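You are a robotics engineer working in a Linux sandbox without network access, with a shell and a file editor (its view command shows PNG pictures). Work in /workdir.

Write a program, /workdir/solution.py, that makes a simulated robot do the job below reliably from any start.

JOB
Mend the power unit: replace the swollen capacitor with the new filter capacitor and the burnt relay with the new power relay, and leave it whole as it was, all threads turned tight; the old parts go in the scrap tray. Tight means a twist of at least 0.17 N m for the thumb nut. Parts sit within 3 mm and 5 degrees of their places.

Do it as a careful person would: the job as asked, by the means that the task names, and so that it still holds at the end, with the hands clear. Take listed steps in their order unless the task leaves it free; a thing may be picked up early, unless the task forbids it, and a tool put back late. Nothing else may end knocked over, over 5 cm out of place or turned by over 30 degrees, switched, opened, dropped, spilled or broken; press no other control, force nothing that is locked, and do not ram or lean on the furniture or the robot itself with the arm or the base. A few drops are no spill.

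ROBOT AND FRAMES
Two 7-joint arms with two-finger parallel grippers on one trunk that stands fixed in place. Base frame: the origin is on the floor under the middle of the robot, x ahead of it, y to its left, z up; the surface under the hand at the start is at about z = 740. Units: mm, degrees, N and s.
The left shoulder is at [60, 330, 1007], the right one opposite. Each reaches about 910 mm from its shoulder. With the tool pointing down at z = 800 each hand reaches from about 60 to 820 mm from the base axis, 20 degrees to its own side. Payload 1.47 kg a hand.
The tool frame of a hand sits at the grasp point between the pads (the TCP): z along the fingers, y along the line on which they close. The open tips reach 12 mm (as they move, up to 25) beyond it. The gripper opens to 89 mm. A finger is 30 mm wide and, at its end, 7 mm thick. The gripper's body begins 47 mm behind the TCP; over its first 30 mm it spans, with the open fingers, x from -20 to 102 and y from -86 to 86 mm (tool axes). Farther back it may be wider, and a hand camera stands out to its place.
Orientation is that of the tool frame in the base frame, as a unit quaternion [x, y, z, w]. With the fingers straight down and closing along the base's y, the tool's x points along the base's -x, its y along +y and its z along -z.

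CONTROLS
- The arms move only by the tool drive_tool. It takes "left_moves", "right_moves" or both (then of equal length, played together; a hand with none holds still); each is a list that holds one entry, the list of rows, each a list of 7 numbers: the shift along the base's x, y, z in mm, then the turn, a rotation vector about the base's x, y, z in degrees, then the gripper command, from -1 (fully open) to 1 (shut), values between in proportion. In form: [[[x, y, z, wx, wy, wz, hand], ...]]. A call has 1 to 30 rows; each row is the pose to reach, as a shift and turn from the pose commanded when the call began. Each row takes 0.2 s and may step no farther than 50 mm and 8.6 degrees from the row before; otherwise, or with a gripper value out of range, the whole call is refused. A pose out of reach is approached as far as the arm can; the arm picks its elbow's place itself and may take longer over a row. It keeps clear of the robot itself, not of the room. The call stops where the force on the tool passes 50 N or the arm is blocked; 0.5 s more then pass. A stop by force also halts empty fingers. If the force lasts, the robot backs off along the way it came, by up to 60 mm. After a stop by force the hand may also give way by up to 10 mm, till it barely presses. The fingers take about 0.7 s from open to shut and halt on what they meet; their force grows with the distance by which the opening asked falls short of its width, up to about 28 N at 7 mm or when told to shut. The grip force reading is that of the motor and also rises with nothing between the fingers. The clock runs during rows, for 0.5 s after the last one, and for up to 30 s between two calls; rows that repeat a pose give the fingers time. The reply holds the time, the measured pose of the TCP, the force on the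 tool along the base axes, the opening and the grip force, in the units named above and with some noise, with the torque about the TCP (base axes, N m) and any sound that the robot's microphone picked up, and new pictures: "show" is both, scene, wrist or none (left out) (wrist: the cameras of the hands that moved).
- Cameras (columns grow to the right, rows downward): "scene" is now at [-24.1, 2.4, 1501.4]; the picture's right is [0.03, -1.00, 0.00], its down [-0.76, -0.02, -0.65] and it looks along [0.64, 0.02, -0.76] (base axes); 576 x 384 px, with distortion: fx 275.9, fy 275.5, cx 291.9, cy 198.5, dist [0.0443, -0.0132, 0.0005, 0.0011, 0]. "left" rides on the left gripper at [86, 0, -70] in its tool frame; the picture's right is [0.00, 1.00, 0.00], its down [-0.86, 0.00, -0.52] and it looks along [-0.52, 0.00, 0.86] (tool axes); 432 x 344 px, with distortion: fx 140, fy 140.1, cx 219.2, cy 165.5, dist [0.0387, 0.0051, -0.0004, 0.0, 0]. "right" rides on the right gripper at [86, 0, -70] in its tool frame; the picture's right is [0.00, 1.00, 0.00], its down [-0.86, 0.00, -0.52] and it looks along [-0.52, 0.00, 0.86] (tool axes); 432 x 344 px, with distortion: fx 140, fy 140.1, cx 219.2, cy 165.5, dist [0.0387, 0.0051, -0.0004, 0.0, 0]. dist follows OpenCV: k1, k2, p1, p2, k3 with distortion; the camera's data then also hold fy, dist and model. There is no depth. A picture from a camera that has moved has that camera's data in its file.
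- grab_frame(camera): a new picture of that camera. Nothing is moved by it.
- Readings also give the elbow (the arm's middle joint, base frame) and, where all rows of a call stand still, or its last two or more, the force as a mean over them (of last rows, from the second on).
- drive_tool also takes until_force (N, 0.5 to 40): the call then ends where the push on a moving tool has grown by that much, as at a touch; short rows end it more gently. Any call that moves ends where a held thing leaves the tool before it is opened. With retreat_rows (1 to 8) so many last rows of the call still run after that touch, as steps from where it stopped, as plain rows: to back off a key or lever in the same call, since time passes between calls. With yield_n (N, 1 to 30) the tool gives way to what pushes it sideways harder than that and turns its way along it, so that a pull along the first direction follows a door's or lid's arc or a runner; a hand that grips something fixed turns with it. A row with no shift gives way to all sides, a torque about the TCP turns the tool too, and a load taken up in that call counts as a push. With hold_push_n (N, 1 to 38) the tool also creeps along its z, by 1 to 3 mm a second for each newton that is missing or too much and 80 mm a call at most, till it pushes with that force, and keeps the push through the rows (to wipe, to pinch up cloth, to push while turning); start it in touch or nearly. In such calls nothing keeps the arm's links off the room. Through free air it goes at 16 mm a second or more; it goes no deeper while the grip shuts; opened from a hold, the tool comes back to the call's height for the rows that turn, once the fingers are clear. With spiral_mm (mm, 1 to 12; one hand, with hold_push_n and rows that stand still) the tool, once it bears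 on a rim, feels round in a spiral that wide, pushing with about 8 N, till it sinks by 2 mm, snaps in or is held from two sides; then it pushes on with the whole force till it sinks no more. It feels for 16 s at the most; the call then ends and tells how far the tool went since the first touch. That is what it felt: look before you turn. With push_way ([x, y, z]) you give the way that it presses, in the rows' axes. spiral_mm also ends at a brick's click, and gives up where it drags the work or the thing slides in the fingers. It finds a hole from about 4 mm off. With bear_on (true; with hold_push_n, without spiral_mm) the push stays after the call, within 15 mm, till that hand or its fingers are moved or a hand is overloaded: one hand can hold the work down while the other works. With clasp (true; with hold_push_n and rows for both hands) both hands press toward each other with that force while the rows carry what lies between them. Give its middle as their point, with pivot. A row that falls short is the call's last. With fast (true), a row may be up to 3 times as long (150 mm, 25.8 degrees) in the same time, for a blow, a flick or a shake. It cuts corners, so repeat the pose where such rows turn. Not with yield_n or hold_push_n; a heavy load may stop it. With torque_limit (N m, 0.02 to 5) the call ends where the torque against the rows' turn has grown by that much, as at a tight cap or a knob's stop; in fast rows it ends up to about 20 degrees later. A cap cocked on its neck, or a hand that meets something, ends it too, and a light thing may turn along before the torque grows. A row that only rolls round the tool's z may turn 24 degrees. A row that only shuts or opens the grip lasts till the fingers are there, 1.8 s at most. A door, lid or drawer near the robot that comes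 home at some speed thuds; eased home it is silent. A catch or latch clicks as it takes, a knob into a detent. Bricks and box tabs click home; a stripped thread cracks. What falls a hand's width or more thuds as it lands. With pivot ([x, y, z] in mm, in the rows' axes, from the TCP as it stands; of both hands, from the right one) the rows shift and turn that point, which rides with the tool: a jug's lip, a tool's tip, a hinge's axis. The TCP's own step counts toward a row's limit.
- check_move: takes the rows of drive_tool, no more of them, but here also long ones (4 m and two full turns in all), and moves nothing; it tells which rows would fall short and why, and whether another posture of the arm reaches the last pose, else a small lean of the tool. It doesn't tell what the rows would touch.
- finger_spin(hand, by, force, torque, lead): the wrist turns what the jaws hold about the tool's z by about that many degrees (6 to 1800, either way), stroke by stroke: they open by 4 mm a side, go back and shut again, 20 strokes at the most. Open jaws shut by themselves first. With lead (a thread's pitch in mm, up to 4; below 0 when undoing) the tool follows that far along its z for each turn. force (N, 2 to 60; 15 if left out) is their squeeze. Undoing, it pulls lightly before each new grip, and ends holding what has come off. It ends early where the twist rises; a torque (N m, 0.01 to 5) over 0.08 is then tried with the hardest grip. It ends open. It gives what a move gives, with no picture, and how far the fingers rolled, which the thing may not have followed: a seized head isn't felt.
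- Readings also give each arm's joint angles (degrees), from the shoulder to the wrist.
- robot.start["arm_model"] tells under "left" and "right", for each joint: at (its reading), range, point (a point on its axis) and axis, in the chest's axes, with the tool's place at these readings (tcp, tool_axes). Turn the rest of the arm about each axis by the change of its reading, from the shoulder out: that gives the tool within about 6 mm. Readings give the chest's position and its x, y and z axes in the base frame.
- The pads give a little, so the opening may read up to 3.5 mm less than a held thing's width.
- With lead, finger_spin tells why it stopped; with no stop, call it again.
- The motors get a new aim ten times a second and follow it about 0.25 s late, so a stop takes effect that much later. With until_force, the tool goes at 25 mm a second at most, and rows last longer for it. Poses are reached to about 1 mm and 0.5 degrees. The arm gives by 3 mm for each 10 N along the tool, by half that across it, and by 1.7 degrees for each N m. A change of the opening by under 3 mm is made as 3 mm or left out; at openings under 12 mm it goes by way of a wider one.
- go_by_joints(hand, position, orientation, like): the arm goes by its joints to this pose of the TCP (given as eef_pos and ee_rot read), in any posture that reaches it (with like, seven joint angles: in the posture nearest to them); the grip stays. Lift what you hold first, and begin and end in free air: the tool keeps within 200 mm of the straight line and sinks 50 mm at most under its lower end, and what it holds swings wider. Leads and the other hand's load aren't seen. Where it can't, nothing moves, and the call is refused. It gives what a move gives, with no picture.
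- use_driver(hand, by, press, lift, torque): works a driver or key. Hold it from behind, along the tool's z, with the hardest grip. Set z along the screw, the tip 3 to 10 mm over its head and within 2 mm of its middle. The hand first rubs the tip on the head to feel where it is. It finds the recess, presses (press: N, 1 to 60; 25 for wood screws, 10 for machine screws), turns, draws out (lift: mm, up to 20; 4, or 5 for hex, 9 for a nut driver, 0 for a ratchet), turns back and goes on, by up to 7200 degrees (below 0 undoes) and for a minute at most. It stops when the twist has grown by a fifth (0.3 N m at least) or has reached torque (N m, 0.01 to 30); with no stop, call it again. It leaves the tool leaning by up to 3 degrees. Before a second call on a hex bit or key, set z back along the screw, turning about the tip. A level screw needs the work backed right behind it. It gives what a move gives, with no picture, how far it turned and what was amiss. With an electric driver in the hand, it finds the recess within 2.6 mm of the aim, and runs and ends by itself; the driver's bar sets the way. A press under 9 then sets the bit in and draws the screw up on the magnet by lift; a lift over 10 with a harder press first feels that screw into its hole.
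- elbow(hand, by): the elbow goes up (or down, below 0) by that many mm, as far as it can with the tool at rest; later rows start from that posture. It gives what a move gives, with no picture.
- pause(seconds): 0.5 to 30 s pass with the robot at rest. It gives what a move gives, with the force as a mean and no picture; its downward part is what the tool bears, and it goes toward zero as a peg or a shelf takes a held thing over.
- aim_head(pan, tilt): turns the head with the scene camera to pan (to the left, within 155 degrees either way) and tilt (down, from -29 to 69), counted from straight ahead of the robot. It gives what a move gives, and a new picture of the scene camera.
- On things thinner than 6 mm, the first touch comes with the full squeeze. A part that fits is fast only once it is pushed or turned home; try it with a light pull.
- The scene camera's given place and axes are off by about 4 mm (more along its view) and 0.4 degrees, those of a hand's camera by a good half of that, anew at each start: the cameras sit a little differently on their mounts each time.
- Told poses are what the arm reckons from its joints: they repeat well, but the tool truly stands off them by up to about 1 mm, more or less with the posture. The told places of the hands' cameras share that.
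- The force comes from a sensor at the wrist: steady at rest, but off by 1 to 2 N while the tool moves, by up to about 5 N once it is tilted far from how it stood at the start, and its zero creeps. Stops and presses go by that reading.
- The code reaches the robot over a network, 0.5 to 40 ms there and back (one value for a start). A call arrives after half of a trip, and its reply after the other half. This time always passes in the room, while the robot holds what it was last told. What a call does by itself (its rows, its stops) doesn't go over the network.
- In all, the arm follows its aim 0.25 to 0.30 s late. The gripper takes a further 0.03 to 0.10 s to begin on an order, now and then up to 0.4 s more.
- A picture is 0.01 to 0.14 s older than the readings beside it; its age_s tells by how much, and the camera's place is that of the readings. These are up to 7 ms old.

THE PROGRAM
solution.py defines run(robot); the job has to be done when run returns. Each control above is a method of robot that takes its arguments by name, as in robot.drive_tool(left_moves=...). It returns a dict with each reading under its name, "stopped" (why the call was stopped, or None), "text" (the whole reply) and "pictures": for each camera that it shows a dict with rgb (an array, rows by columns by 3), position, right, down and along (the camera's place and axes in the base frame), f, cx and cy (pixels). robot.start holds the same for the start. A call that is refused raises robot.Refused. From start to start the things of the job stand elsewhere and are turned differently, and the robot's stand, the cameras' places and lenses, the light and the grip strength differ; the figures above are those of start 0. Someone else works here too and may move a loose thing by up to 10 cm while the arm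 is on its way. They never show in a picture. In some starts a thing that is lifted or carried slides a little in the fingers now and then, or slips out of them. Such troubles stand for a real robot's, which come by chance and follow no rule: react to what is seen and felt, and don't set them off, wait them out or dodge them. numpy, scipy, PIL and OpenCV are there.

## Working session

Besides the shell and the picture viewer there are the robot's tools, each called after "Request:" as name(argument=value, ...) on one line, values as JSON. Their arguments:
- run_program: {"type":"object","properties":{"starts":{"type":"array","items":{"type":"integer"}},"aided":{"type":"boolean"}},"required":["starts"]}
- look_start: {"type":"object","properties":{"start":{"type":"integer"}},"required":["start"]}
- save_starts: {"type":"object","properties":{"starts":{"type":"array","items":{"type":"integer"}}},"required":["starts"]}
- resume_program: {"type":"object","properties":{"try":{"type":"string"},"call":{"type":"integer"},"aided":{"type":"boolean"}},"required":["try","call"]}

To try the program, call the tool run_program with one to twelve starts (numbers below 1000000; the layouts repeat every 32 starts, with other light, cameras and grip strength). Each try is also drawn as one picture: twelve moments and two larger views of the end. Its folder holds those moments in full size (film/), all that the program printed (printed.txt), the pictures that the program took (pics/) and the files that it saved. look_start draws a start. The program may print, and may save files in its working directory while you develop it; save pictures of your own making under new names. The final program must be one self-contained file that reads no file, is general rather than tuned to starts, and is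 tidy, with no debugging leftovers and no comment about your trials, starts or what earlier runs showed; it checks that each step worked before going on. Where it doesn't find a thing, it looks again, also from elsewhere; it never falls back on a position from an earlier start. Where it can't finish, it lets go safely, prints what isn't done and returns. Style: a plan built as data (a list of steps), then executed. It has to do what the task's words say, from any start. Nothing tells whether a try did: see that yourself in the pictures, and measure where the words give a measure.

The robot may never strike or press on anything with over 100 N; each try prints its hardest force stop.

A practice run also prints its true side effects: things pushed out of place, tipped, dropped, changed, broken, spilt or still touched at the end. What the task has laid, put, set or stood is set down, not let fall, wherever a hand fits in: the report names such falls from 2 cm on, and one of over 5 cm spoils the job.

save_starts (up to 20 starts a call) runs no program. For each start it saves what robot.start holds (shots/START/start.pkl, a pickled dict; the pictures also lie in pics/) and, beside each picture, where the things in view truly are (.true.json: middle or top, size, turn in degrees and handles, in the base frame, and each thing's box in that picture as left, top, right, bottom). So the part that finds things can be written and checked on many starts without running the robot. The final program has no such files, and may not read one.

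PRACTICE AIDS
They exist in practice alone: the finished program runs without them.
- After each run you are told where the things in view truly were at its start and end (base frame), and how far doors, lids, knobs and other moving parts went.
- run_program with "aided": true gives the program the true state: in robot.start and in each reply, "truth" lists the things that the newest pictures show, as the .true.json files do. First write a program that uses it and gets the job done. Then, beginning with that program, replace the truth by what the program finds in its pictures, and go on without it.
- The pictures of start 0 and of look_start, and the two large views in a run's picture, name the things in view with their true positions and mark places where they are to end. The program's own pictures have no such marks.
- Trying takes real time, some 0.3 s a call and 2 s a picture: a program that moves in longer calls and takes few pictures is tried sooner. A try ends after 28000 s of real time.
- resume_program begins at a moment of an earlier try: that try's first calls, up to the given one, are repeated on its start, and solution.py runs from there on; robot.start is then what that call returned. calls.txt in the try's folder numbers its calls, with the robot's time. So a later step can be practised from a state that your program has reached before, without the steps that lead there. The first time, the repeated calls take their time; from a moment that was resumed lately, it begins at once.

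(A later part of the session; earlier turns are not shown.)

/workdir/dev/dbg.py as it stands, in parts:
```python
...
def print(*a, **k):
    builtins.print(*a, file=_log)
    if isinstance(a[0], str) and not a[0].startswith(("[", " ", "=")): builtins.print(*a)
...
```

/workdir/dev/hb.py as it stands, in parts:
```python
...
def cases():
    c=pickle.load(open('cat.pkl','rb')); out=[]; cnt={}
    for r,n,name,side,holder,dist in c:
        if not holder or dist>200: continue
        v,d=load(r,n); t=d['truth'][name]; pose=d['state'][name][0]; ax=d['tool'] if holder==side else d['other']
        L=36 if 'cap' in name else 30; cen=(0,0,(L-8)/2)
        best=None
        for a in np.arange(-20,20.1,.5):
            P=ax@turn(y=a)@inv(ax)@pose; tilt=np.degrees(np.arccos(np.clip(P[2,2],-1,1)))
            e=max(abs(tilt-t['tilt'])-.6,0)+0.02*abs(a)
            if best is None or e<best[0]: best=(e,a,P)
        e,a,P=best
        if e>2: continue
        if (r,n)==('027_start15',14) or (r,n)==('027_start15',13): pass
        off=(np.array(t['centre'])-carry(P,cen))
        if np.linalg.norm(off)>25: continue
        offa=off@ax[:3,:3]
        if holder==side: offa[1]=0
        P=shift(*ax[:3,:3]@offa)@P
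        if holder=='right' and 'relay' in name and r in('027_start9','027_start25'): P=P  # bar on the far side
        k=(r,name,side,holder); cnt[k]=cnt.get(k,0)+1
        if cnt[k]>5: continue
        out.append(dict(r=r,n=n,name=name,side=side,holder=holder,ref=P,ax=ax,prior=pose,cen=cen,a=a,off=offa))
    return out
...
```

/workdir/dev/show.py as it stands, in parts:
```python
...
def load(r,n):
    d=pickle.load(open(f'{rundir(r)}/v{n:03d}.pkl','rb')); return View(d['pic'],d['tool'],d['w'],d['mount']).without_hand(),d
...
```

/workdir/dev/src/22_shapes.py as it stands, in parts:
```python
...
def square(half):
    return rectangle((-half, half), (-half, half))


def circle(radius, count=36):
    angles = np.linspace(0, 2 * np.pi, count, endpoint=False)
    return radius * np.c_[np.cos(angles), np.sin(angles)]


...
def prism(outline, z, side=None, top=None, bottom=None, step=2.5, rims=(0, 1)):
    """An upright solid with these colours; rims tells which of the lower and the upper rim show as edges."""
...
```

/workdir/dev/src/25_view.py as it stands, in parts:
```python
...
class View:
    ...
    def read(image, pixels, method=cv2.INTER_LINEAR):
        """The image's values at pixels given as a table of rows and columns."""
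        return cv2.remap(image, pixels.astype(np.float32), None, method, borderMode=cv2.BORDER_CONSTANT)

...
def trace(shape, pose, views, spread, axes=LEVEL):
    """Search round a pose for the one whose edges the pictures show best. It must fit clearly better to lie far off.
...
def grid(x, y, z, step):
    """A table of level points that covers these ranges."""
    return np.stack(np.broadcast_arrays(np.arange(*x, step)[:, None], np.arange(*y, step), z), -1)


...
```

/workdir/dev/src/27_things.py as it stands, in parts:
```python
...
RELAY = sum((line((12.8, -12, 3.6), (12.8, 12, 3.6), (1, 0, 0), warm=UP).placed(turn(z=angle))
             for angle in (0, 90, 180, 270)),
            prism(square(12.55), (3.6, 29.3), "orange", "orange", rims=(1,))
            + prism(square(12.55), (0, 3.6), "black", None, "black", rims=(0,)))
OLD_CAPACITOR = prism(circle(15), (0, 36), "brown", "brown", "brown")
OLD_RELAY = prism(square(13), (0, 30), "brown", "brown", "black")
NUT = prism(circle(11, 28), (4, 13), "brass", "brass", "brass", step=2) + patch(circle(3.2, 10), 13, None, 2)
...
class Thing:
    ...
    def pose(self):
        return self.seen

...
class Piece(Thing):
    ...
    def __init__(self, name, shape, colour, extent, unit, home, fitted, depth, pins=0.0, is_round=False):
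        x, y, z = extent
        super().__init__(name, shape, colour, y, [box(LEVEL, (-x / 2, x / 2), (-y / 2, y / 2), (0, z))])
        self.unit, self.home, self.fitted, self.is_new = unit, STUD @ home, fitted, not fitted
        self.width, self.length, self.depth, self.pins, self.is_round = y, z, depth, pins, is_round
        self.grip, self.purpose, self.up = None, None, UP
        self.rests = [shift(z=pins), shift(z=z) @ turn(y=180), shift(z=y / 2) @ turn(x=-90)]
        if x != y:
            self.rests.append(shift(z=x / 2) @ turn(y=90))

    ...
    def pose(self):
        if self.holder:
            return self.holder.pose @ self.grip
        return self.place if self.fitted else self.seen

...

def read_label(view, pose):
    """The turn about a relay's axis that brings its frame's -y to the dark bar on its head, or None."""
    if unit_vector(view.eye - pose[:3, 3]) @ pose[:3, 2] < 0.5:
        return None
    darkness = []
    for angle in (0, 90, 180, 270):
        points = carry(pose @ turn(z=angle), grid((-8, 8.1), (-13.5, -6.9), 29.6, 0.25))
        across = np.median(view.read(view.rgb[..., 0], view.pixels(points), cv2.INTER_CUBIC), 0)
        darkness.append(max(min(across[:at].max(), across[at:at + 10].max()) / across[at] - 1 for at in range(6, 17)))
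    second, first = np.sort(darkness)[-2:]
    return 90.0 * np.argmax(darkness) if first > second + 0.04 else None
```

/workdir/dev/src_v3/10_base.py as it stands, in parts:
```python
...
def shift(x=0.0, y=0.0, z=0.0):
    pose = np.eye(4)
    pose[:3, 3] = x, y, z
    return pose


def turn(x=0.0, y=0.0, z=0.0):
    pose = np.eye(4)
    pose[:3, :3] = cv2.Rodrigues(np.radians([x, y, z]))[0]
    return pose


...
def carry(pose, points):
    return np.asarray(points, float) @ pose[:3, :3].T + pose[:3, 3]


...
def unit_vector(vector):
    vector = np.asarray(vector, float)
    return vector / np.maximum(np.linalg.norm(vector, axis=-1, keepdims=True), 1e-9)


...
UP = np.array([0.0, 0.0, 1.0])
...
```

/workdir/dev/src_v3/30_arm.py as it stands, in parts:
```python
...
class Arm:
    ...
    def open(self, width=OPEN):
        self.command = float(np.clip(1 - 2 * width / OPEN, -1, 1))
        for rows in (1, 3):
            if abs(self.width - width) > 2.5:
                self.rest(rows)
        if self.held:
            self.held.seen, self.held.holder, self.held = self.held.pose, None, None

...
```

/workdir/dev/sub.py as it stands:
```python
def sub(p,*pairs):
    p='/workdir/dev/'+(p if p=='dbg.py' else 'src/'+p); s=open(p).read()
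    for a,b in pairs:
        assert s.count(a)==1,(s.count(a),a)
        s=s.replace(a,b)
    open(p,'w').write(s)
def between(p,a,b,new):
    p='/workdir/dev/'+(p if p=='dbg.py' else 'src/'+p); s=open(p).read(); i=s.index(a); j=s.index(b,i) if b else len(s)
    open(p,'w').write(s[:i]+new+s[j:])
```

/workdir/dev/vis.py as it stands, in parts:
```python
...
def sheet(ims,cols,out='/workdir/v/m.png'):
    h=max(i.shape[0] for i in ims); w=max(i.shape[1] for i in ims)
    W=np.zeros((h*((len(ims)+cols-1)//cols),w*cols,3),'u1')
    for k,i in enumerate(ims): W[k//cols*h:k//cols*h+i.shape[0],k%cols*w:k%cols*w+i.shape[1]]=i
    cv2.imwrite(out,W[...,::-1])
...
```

View /workdir/v/m.png

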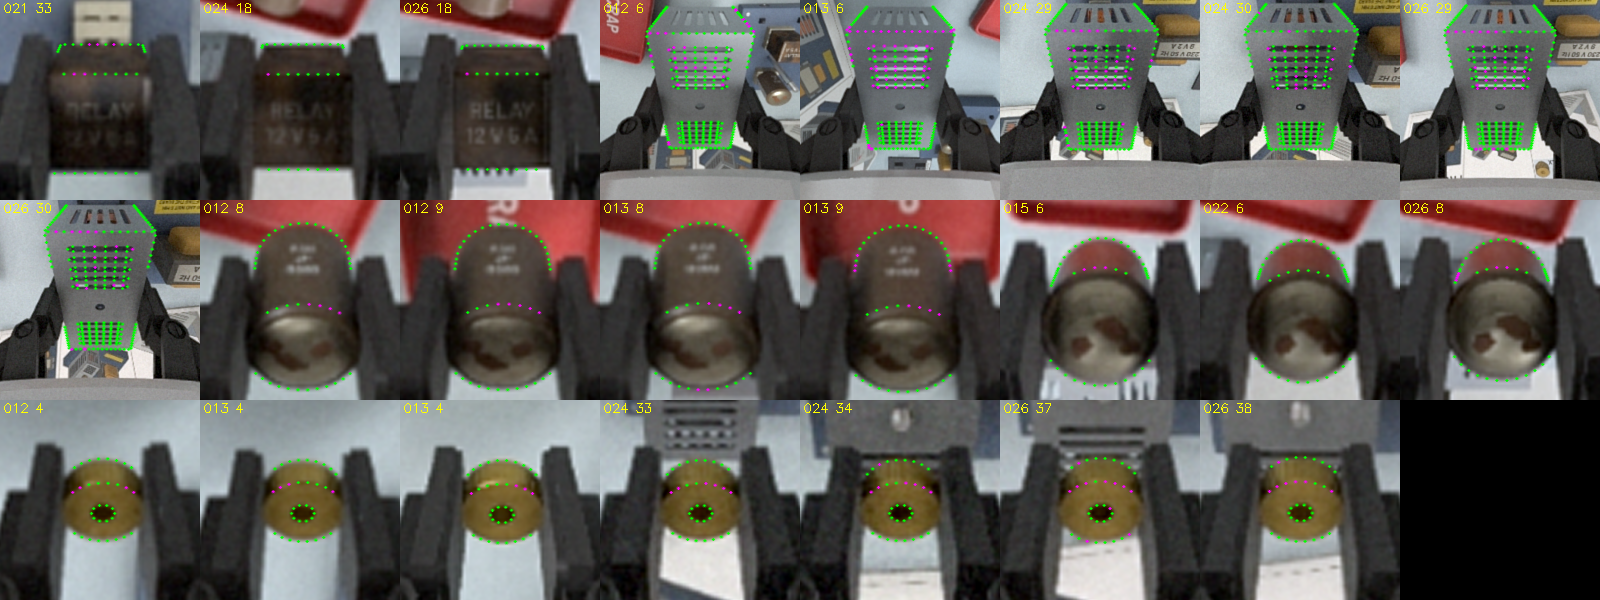

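```bash
cd /workdir/dev; python3 - <<'E'
from sub import *
sub('27_things.py',
('OLD_CAPACITOR = prism(circle(15), (0, 36),','OLD_CAPACITOR = prism(circle(14.75), (0.6, 35.3),'),
('OLD_RELAY = prism(square(13), (0, 30),','OLD_RELAY = prism(square(12.55), (0, 29.3),'),
('self.grip, self.purpose, self.up = None, None, UP','self.grip, self.purpose, self.up, self.close_views = None, None, UP, []'))
between('27_things.py','def read_label',None,'''def read_label(view, pose):
    """The turn about a relay's axis that brings its frame's -y to the bar beside the print on its head, or None."""
    if unit_vector(view.eye - pose[:3, 3]) @ pose[:3, 2] < 0.5:
        return None
    x, y, _ = np.moveaxis(grid((-12, 12.1), (-12.5, 12.6), 0, 0.5), -1, 0)
    bar = (np.abs(y + 10.6) < 0.8) & (np.abs(x) < 10)
    lines = (np.abs(np.abs(x + 1.1) - 3.7) < 1.7) & (np.abs(y - 0.5) < 8.5)
    label, matches = (1.5 * bar + lines).astype(np.float32), []
    for angle in (0, 90, 180, 270):
        pixels = view.pixels(carry(pose @ turn(z=angle), grid((-15, 15.1), (-15, 15.1), 29.6, 0.5)))
        red, green, blue = np.moveaxis(view.read(view.rgb, pixels, cv2.INTER_CUBIC), -1, 0)
        paint = np.clip(2.5 * (red - blue), 0, np.maximum(red, 0))
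        ink = cv2.morphologyEx(paint, cv2.MORPH_BLACKHAT, np.ones((9, 9))) / (cv2.dilate(paint, np.ones((9, 9))) + 0.1)
        matches.append(cv2.matchTemplate(np.sqrt(ink), label, cv2.TM_CCOEFF_NORMED).max())
    second, first = np.sort(matches)[-2:]
    return 90.0 * np.argmax(matches) if first > max(second + 0.05, 0.3) else None
''')
E
cat > lb.py <<'E'
from hb import *
import inspect
src=open('src/27_things.py').read(); src=src[src.index('def read_label'):].replace('    second, first =','    global M,I; M=np.array(matches); I=ink\n    second, first ='); exec(src)
C=[c for c in pickle.load(open('hb.pkl','rb')) if 'relay' in c['name'] and (c['side']=='right' or (c['r'],c['n'])==('027_start25',14)) and (abs(c['a'])<2 or (c['r'],c['n'])==('027_start15',14))]
rnd=np.random.default_rng(0); ims=[]
for c in C:
    v,d=load(c['r'],c['n']); P=trace(RELAY,c['ref'],[v],(2,1,2,.6,3,.6),c['ax']); a=read_label(v,P); m=M.copy(); ims.append(cv2.resize(np.dstack([np.clip(np.sqrt(I)*300,0,255).astype('u1')]*3),None,fx=3,fy=3))
    rs=[read_label(v,P@shift(*rnd.normal(size=3)*(1,1,2))@turn(z=rnd.normal()*2)) for _ in range(20)]
    print(c['r'],c['n'],c['holder'],a,m.round(2),{k:rs.count(k) for k in set(rs)})
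sheet(ims,8)
E
python3 lb.py
```

```text
024_start0 24 left 0.0 [0.67 0.09 0.29 0.03] {np.float64(0.0): 20}
024_start0 25 right 180.0 [0.41 0.01 0.46 0.07] {None: 4, np.float64(0.0): 6, np.float64(180.0): 10}
024_start0 26 right None [0.37 0.04 0.41 0.18] {np.float64(0.0): 8, None: 4, np.float64(180.0): 8}
026_start2 24 left 0.0 [0.68 0.1  0.32 0.18] {np.float64(0.0): 20}
026_start2 25 right 180.0 [0.37 0.04 0.48 0.08] {np.float64(0.0): 3, None: 4, np.float64(180.0): 13}
027_start10 17 left 0.0 [0.66 0.05 0.22 0.06] {np.float64(0.0): 20}
027_start10 18 right None [0.46 0.06 0.41 0.13] {None: 4, np.float64(0.0): 13, np.float64(180.0): 3}
027_start10 19 right 0.0 [0.61 0.07 0.28 0.03] {np.float64(0.0): 20}
027_start15 14 left 0.0 [ 0.63 -0.    0.32  0.11] {np.float64(0.0): 20}
027_start15 16 right 0.0 [ 0.58  0.09  0.23 -0.01] {np.float64(0.0): 20}
027_start25 14 left 0.0 [0.73 0.14 0.4  0.14] {np.float64(0.0): 20}
027_start25 19 left 0.0 [0.7  0.09 0.43 0.09] {np.float64(0.0): 20}
027_start25 20 left 90.0 [0.02 0.7  0.   0.36] {np.float64(90.0): 20}
027_start25 21 right 90.0 [0.18 0.61 0.27 0.27] {np.float64(90.0): 20}
027_start9 14 left 0.0 [0.63 0.09 0.43 0.13] {np.float64(0.0): 19, None: 1}
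027_start9 15 left 90.0 [0.04 0.73 0.   0.38] {np.float64(90.0): 20}
027_start9 16 right 90.0 [0.13 0.41 0.25 0.23] {None: 4, np.float64(90.0): 16}
```

View /workdir/v/m.png

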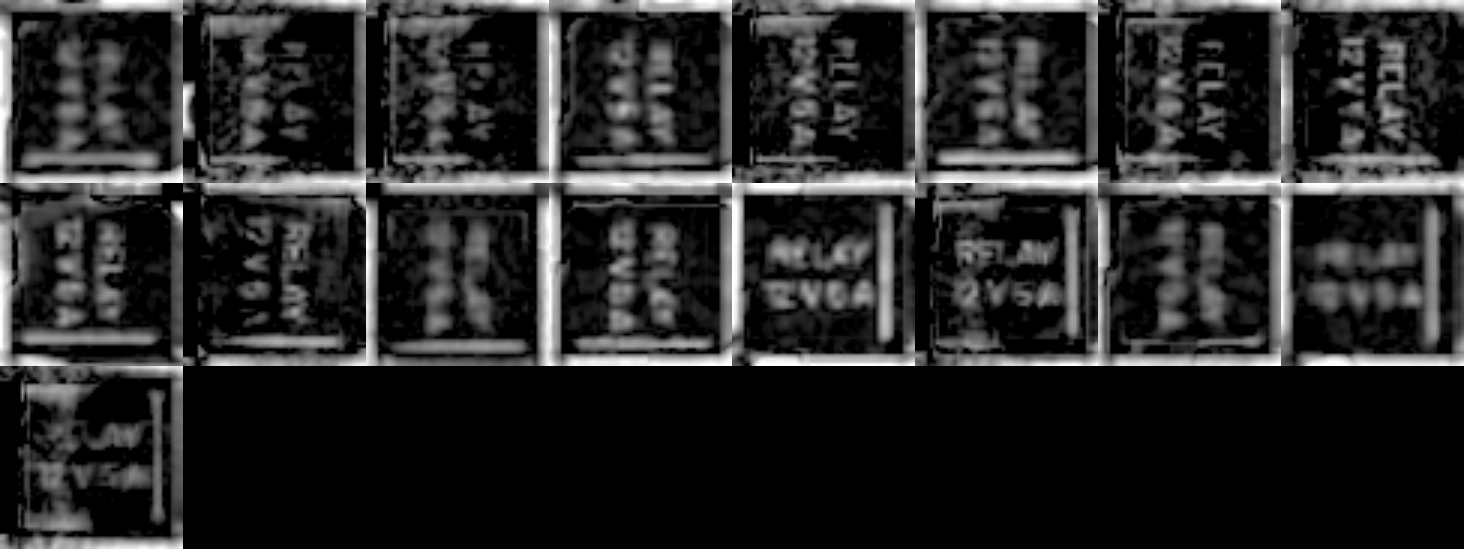

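```bash
cd /workdir; ls; ls dev dev/src; wc -l dev/src/*
```

```text
dev
pics
runs
shots
solution.py
start0
v
dev:
avg.py
ba.py
build.sh
cat.pkl
dbg.py
ds.py
e1.py
e2.py
e3.py
e4.py
e5.py
e6.py
e7.py
e8.py
e9.py
ec.py
ef.py
fake.py
geo.py
hb.pkl
hb.py
hb2.pkl
hb2.py
hb3.py
hb4.py
hb5.py
kin.py
layouts.pkl
lb.py
lg.sh
lib0.py
mont.py
parts.py
quick.py
resume.py
show.py
src
src_v1
src_v2
src_v3
sub.py
t1.py
t10.py
t11.py
t12.py
t13.py
t14.py
t15.py
t16.py
t2.py
t3.py
t4.py
t5.py
t6.py
t7.py
t8.py
t9.py
truth.py
u1.py
u2.py
vis.py
x1.py
x_peck.py

dev/src:
10_base.py
20_chain.py
22_shapes.py
25_view.py
27_things.py
30_arm.py
40_rig.py
50_skills.py
90_plan.py
  118 dev/src/10_base.py
  116 dev/src/20_chain.py
  115 dev/src/22_shapes.py
  294 dev/src/25_view.py
  222 dev/src/27_things.py
  247 dev/src/30_arm.py
  236 dev/src/40_rig.py
  357 dev/src/50_skills.py
  165 dev/src/90_plan.py
 1870 total
```

```bash
cd /workdir/dev/src; cat 10_base.py 20_chain.py 22_shapes.py
```

```text
"""Mend the power unit: swap its capacitor and its relay, then close it up again.

The right hand opens the unit, pulls the old parts and plugs in the new ones.
The new parts lie on their sides, so the left hand lifts each one by its pin end
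and offers it to the right hand, which takes it by the head.

Lengths are in mm, angles in degrees, forces in N; poses are 4 x 4 matrices.
"""
import copy
import itertools
from collections import namedtuple

import cv2
import numpy as np
from scipy.spatial.transform import Rotation as Rot

TABLE = 740.0


class Failed(Exception):
    """A step that can't be finished."""


class Slipped(Exception):
    """An attempt that went wrong in a way that a fresh attempt may mend."""


# ---------------------------------------------------------------- poses

def shift(x=0.0, y=0.0, z=0.0):
    pose = np.eye(4)
    pose[:3, 3] = x, y, z
    return pose


def turn(x=0.0, y=0.0, z=0.0):
    pose = np.eye(4)
    pose[:3, :3] = cv2.Rodrigues(np.radians([x, y, z]))[0]
    return pose


def inv(pose):
    return np.linalg.inv(pose)


def carry(pose, points):
    return np.asarray(points, float) @ pose[:3, :3].T + pose[:3, 3]


def rotvec(pose):
    return Rot.from_matrix(pose[:3, :3]).as_rotvec(degrees=True)


def heading(vector):
    return float(np.degrees(np.arctan2(vector[1], vector[0])))


def wrap(angle, period=360.0):
    return (angle + period / 2) % period - period / 2


def unit_vector(vector):
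    vector = np.asarray(vector, float)
    return vector / np.maximum(np.linalg.norm(vector, axis=-1, keepdims=True), 1e-9)


def flat(x, y, z=TABLE, yaw=0.0):
    """The pose of a level thing."""
    return shift(x, y, z) @ turn(z=yaw)


FINGERS_DOWN = turn(y=180)


def over(x, y, z, yaw=0.0):
    """A tool pose with the fingers down; at yaw 0 the camera is on the robot's side."""
    return flat(x, y, z, yaw) @ FINGERS_DOWN


def raised(pose, by):
    return shift(z=by) @ pose


def at_height(pose, z):
    return raised(pose, z - pose[2, 3])


def apart(first, second):
    return float(np.linalg.norm((first - second)[:3, 3]))


def aligning(start, end):
    """The least turn that takes one direction into another."""
    axis = np.cross(start, end)
    return turn(*unit_vector(axis) * np.degrees(np.arctan2(np.linalg.norm(axis), np.dot(start, end))))


UP = np.array([0.0, 0.0, 1.0])
LEVEL = np.eye(4)
Box = namedtuple("Box", "pose half")


def box(pose, x, y, z):
    """The box that spans these ranges in the frame of the pose."""
    low, high = np.array([x, y, z], float).T
    return Box(pose @ shift(*(low + high) / 2), (high - low) / 2)


def distance_to(boxes, points):
    """The signed distance from each point to the nearest of the boxes."""
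    nearest = np.full(points.shape[:-1], 1e4)
    for pose, half in boxes:
        beyond = np.abs((points - pose[:3, 3]) @ pose[:3, :3]) - half
        gap = np.linalg.norm(np.maximum(beyond, 0), axis=-1) + np.minimum(beyond.max(-1), 0)
        nearest = np.minimum(nearest, gap)
    return nearest


# ---------------------------------------------------------------- arm geometry

OPEN = 89.0
FINGER_HALF = 15.0


def tip_reach(width):
    """How far the fingertips stand beyond the TCP at this opening."""
    return float(np.interp(width, [0, 22, 36, 45, 60, 75, 89], [24.6, 25.4, 24.7, 23.7, 21.1, 17.2, 12.3]))


def hand_balls(width):
    """Balls (x, y, z, radius) in the tool frame that cover the fingers, the body and the camera."""
    tip, half = tip_reach(width), width / 2
    balls = [(0, 0, -140, 48), (-36, 0, -100, 27), (86, 0, -70, 26), (50, 0, -100, 24)]
    for side in (-1, 1):
        balls += [(x, side * (half + 4), tip - back, 4.5) for x in (-11, 0, 11) for back in (4.5, 12, 20, 28, 36)]
        balls += [(x, side * (half + 8), tip - back, 5.5) for x in (-5, 5) for back in (19, 28, 36)]
        balls += [(0, side * (half + 10), tip - 46, 14), (0, side * (half + 24), tip - 63, 19),
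                  (0, side * 24, -80, 33), (0, side * 20, -112, 38)]
    return np.array(balls, float)


class Chain:
    """The joints of one arm. Its methods take many postures at once, one to a row."""

    def __init__(self, start, side):
        model = start["arm_model"][side]
        chest = np.eye(4)
        chest[:3, :3], chest[:3, 3] = np.array(start["chest axes"]).T, start["chest position"]
        self.zero = np.array(model["at"])
        self.low, self.high = np.array(model["range"]).T
        self.points = carry(chest, model["point"])
        self.axes = unit_vector(model["axis"]) @ chest[:3, :3].T
        self.tool = np.eye(4)
        self.tool[:3, :3] = Rot.from_matrix(np.array(model["tool_axes"]).T).as_matrix()
        self.tool[:3, 3] = model["tcp"]
        self.tool = chest @ self.tool
        self.cross = np.array([np.cross(np.eye(3), axis) for axis in self.axes])

    def forward(self, postures):
        """The tool poses, and the points and axes of the joints."""
        angles = np.radians(np.atleast_2d(postures) - self.zero)[..., None, None]
        turns = np.eye(3) + np.sin(angles) * self.cross + (1 - np.cos(angles)) * (self.cross @ self.cross)
        links = np.tile(np.eye(4), turns.shape[:2] + (1, 1))
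        links[..., :3, :3] = turns
        links[..., :3, 3] = self.points - np.einsum("njab,jb->nja", turns, self.points)
        for joint in range(1, 7):
            links[:, joint] = links[:, joint - 1] @ links[:, joint]
        points = np.einsum("njab,jb->nja", links[..., :3, :3], self.points) + links[..., :3, 3]
        axes = np.einsum("njab,jb->nja", links[..., :3, :3], self.axes)
        return links[:, 6] @ self.tool, points, axes

    def _toward(self, postures, pose, damping):
        """The least change of the joints that leads toward the pose, and how far off the tool is."""
        tools, points, axes = self.forward(postures)
        lever = 200.0
        jacobian = np.concatenate([np.cross(axes, tools[:, None, :3, 3] - points), lever * axes], -1)
        off = np.c_[pose[:3, 3] - tools[:, :3, 3],
                    lever * Rot.from_matrix(pose[:3, :3] @ tools[:, :3, :3].transpose(0, 2, 1)).as_rotvec()]
        normal = jacobian.transpose(0, 2, 1) @ jacobian + damping ** 2 * np.eye(6)
        change = (jacobian @ np.linalg.solve(normal, off[..., None]))[..., 0]
        return np.degrees(change), np.linalg.norm(off, axis=1)

    def postures(self, pose, near):
        """A spread of postures that reach the pose, with the elbow above the wrist's line."""
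        bearing = heading(pose[:3, 3] - self.points[0]) * np.sign(self.axes[0, 2])
        found = np.array([near] + [[bearing - 0.6 * swivel, 35, swivel, 90, wrist, 70, near[6]]
                                   for swivel in range(-120, 121, 15) for wrist in (-70, 0, 70)], float)
        for _ in range(28):
            change, off = self._toward(found, pose, 8.0)
            found += change * np.minimum(1, 25 / (np.abs(change).max(1, keepdims=True) + 1e-9))
        found = wrap(found)
        return found[(off < 0.5) & (self.play(found) > 3)]

    def follow(self, postures, poses):
        """The postures that the controller passes while the tool moves through these poses."""
        postures, path = np.atleast_2d(postures).astype(float), []
        for pose in poses:
            for _ in range(2):
                change, off = self._toward(postures, pose, 2.0)
                postures = postures + np.clip(change, -15, 15)
            path.append(np.where(off[:, None] < 3, postures, self.high))
        return np.stack(path, 1)

    def play(self, postures):
        """How far the joint nearest to its end is from that end."""
        return np.minimum(postures - self.low, self.high - postures).min(-1)

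    def balls(self, postures, hand):
        """The middles and radii of balls that cover the arm, followed by the given balls of the hand."""
        tools, points, axes = self.forward(postures)
        shoulder, elbow, wrist, flange = points[:, 0], points[:, 3], points[:, 5], points[:, 6]
        forearm = axes[:, 4] * np.sign(np.sum(axes[:, 4] * (wrist - elbow), 1, keepdims=True))
        links = [((shoulder + elbow) / 2, 68), (elbow - 20 * axes[:, 3], 55), (elbow + 68 * axes[:, 3], 58),
                 (wrist - 325 * forearm + 30 * axes[:, 3], 55), (wrist - 220 * forearm, 55),
                 (wrist - 140 * forearm, 52), (wrist - 25 * forearm + 50 * axes[:, 5], 48),
                 (wrist - 25 * forearm - 50 * axes[:, 5], 48), (flange - 110 * tools[:, :3, 2], 55),
                 (flange - 40 * tools[:, :3, 2], 50)]
        held = hand[:, :3] @ tools[:, :3, :3].transpose(0, 2, 1) + tools[:, None, :3, 3]
        middles = np.concatenate([np.stack([middle for middle, _ in links], 1), held], 1)
        return middles, np.r_[[radius for _, radius in links], hand[:, 3]]


def poses_between(first, last, step=15.0, angle=6.0):
    """Poses along the straight way from one pose to another, without the first."""
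    way, spin = last[:3, 3] - first[:3, 3], rotvec(last @ inv(first))
    count = max(1, int(np.ceil(max(np.linalg.norm(way) / step, np.linalg.norm(spin) / angle) - 1e-6)))
    poses = []
    for share in np.arange(1, count + 1) / count:
        pose = turn(*spin * share) @ first
        pose[:3, 3] = first[:3, 3] + way * share
        poses.append(pose)
    return poses


# ---------------------------------------------------------------- shapes

class Shape:
    """What a camera sees of a thing.

    edges: rows of (point, direction, normal of one face, normal of the other face, way to the redder side).
    spots: rows of (point, normal times area), each with the name of its colour.
    solids: boxes that hide what lies behind them.
    """

    def __init__(self, edges, spots, colours, solids=()):
        self.edges, self.spots = np.reshape(edges, (-1, 5, 3)), np.reshape(spots, (-1, 2, 3))
        self.colours, self.solids = np.array(colours, str), list(solids)

    def __add__(self, other):
        return Shape(np.vstack([self.edges, other.edges]), np.vstack([self.spots, other.spots]),
                     np.r_[self.colours, other.colours], self.solids + other.solids)

    def placed(self, pose):
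        edges, spots = self.edges @ pose[:3, :3].T, self.spots @ pose[:3, :3].T
        edges[:, 0] += pose[:3, 3]
        spots[:, 0] += pose[:3, 3]
        return Shape(edges, spots, self.colours, [Box(pose @ place, half) for place, half in self.solids])

    def edges_only(self):
        return Shape(self.edges, [], [])

    @property
    def middle(self):
        return self.edges[:, 0].mean(0)


NOTHING = Shape([], [], [])
# Whether a colour is redder (1) or bluer (-1) than what usually lies beside it.
WARMTH = {"blue": -1, "slate": -1, "orange": 1, "red": 1, "yellow": 1, "brass": 1, "cream": 1, "silver": 1}


def rectangle(x, y):
    return np.array([[x[0], y[0]], [x[1], y[0]], [x[1], y[1]], [x[0], y[1]]], float)


def square(half):
    return rectangle((-half, half), (-half, half))


def circle(radius, count=36):
    angles = np.linspace(0, 2 * np.pi, count, endpoint=False)
    return radius * np.c_[np.cos(angles), np.sin(angles)]


def shares(length, step):
    count = max(1, round(length / step))
    return (np.arange(count) + 0.5) / count


def line(start, end, normal, other=(0, 0, 0), step=2.5, warm=(0, 0, 0)):
    """An edge between faces with these normals; with one normal, a border painted on that face."""
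    start, way = np.array(start, float), np.subtract(end, start)
    return Shape([[start + share * way, unit_vector(way), normal, other, warm]
                  for share in shares(np.linalg.norm(way), step)], [], [])


def face(outline, z, colour, up=1.0, step=2.5):
    """The spots of a level face."""
    low, size = outline.min(0), np.ptp(outline, axis=0)
    grid = [low + size * (a, b) for a in shares(size[0], step) for b in shares(size[1], step)]
    spots = [[(*point, z), (0, 0, up * size.prod() / len(grid))] for point in grid
             if colour and cv2.pointPolygonTest(outline.astype(np.float32), tuple(point), False) > 0]
    return Shape([], spots, [colour] * len(spots))


def patch(outline, z, colour, step=2.5):
    """A level patch of colour with its border."""
    borders = (line((*a, z), (*b, z), UP, step=step, warm=WARMTH.get(colour, 0) * np.cross(UP, (*b - a, 0)))
               for a, b in zip(outline, np.roll(outline, -1, 0)))
    return sum(borders, face(outline, z, colour, step=1.5 * step))


def prism(outline, z, side=None, top=None, bottom=None, step=2.5, rims=(0, 1)):
    """An upright solid with these colours; rims tells which of the lower and the upper rim show as edges."""
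    shape = face(outline, z[1], top, 1.0, 1.5 * step) + face(outline, z[0], bottom, -1.0, 1.5 * step)
    ends, cold = np.roll(outline, -1, 0), -WARMTH.get(side, 0)
    normals = unit_vector(np.c_[(ends - outline)[:, ::-1] * (1, -1), np.zeros(len(ends))])
    for a, b, normal, before in zip(outline, ends, normals, np.roll(normals, 1, 0)):
        shape += line((*a, z[0]), (*a, z[1]), normal, before, step, cold * (normal + before))
        for rim in rims:
            lid = (2 * rim - 1) * UP
            shape += line((*a, z[rim]), (*b, z[rim]), normal, lid, step, cold * (normal + lid))
        wide, high = np.linalg.norm(b - a), z[1] - z[0]
        grid = [(*(a + (b - a) * s), z[0] + high * t) for s in shares(wide, 2 * step) for t in shares(high, 2 * step)]
        if side:
            shape += Shape([], [[point, normal * wide * high / len(grid)] for point in grid], [side] * len(grid))
    return shape


def solid(x, y, z):
    return Shape([], [], [], [box(np.eye(4), x, y, z)])


def corners(of):
    signs = np.array([[x, y, z] for x in (-1, 1) for y in (-1, 1) for z in (-1, 1)])
    return carry(of.pose, signs * of.half)


def hidden(points, eye, boxes):
    """Which points lie behind one of the boxes."""
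    behind = np.zeros(len(points), bool)
    for pose, half in boxes:
        start = (eye - pose[:3, 3]) @ pose[:3, :3]
        way = (points - eye) @ pose[:3, :3] + 1e-9
        cuts = np.stack([(0.6 - half - start) / way, (half - 0.6 - start) / way])
        behind |= np.maximum(cuts.min(0).max(1), 0) < np.minimum(cuts.max(0).min(1), 1)
    return behind
```

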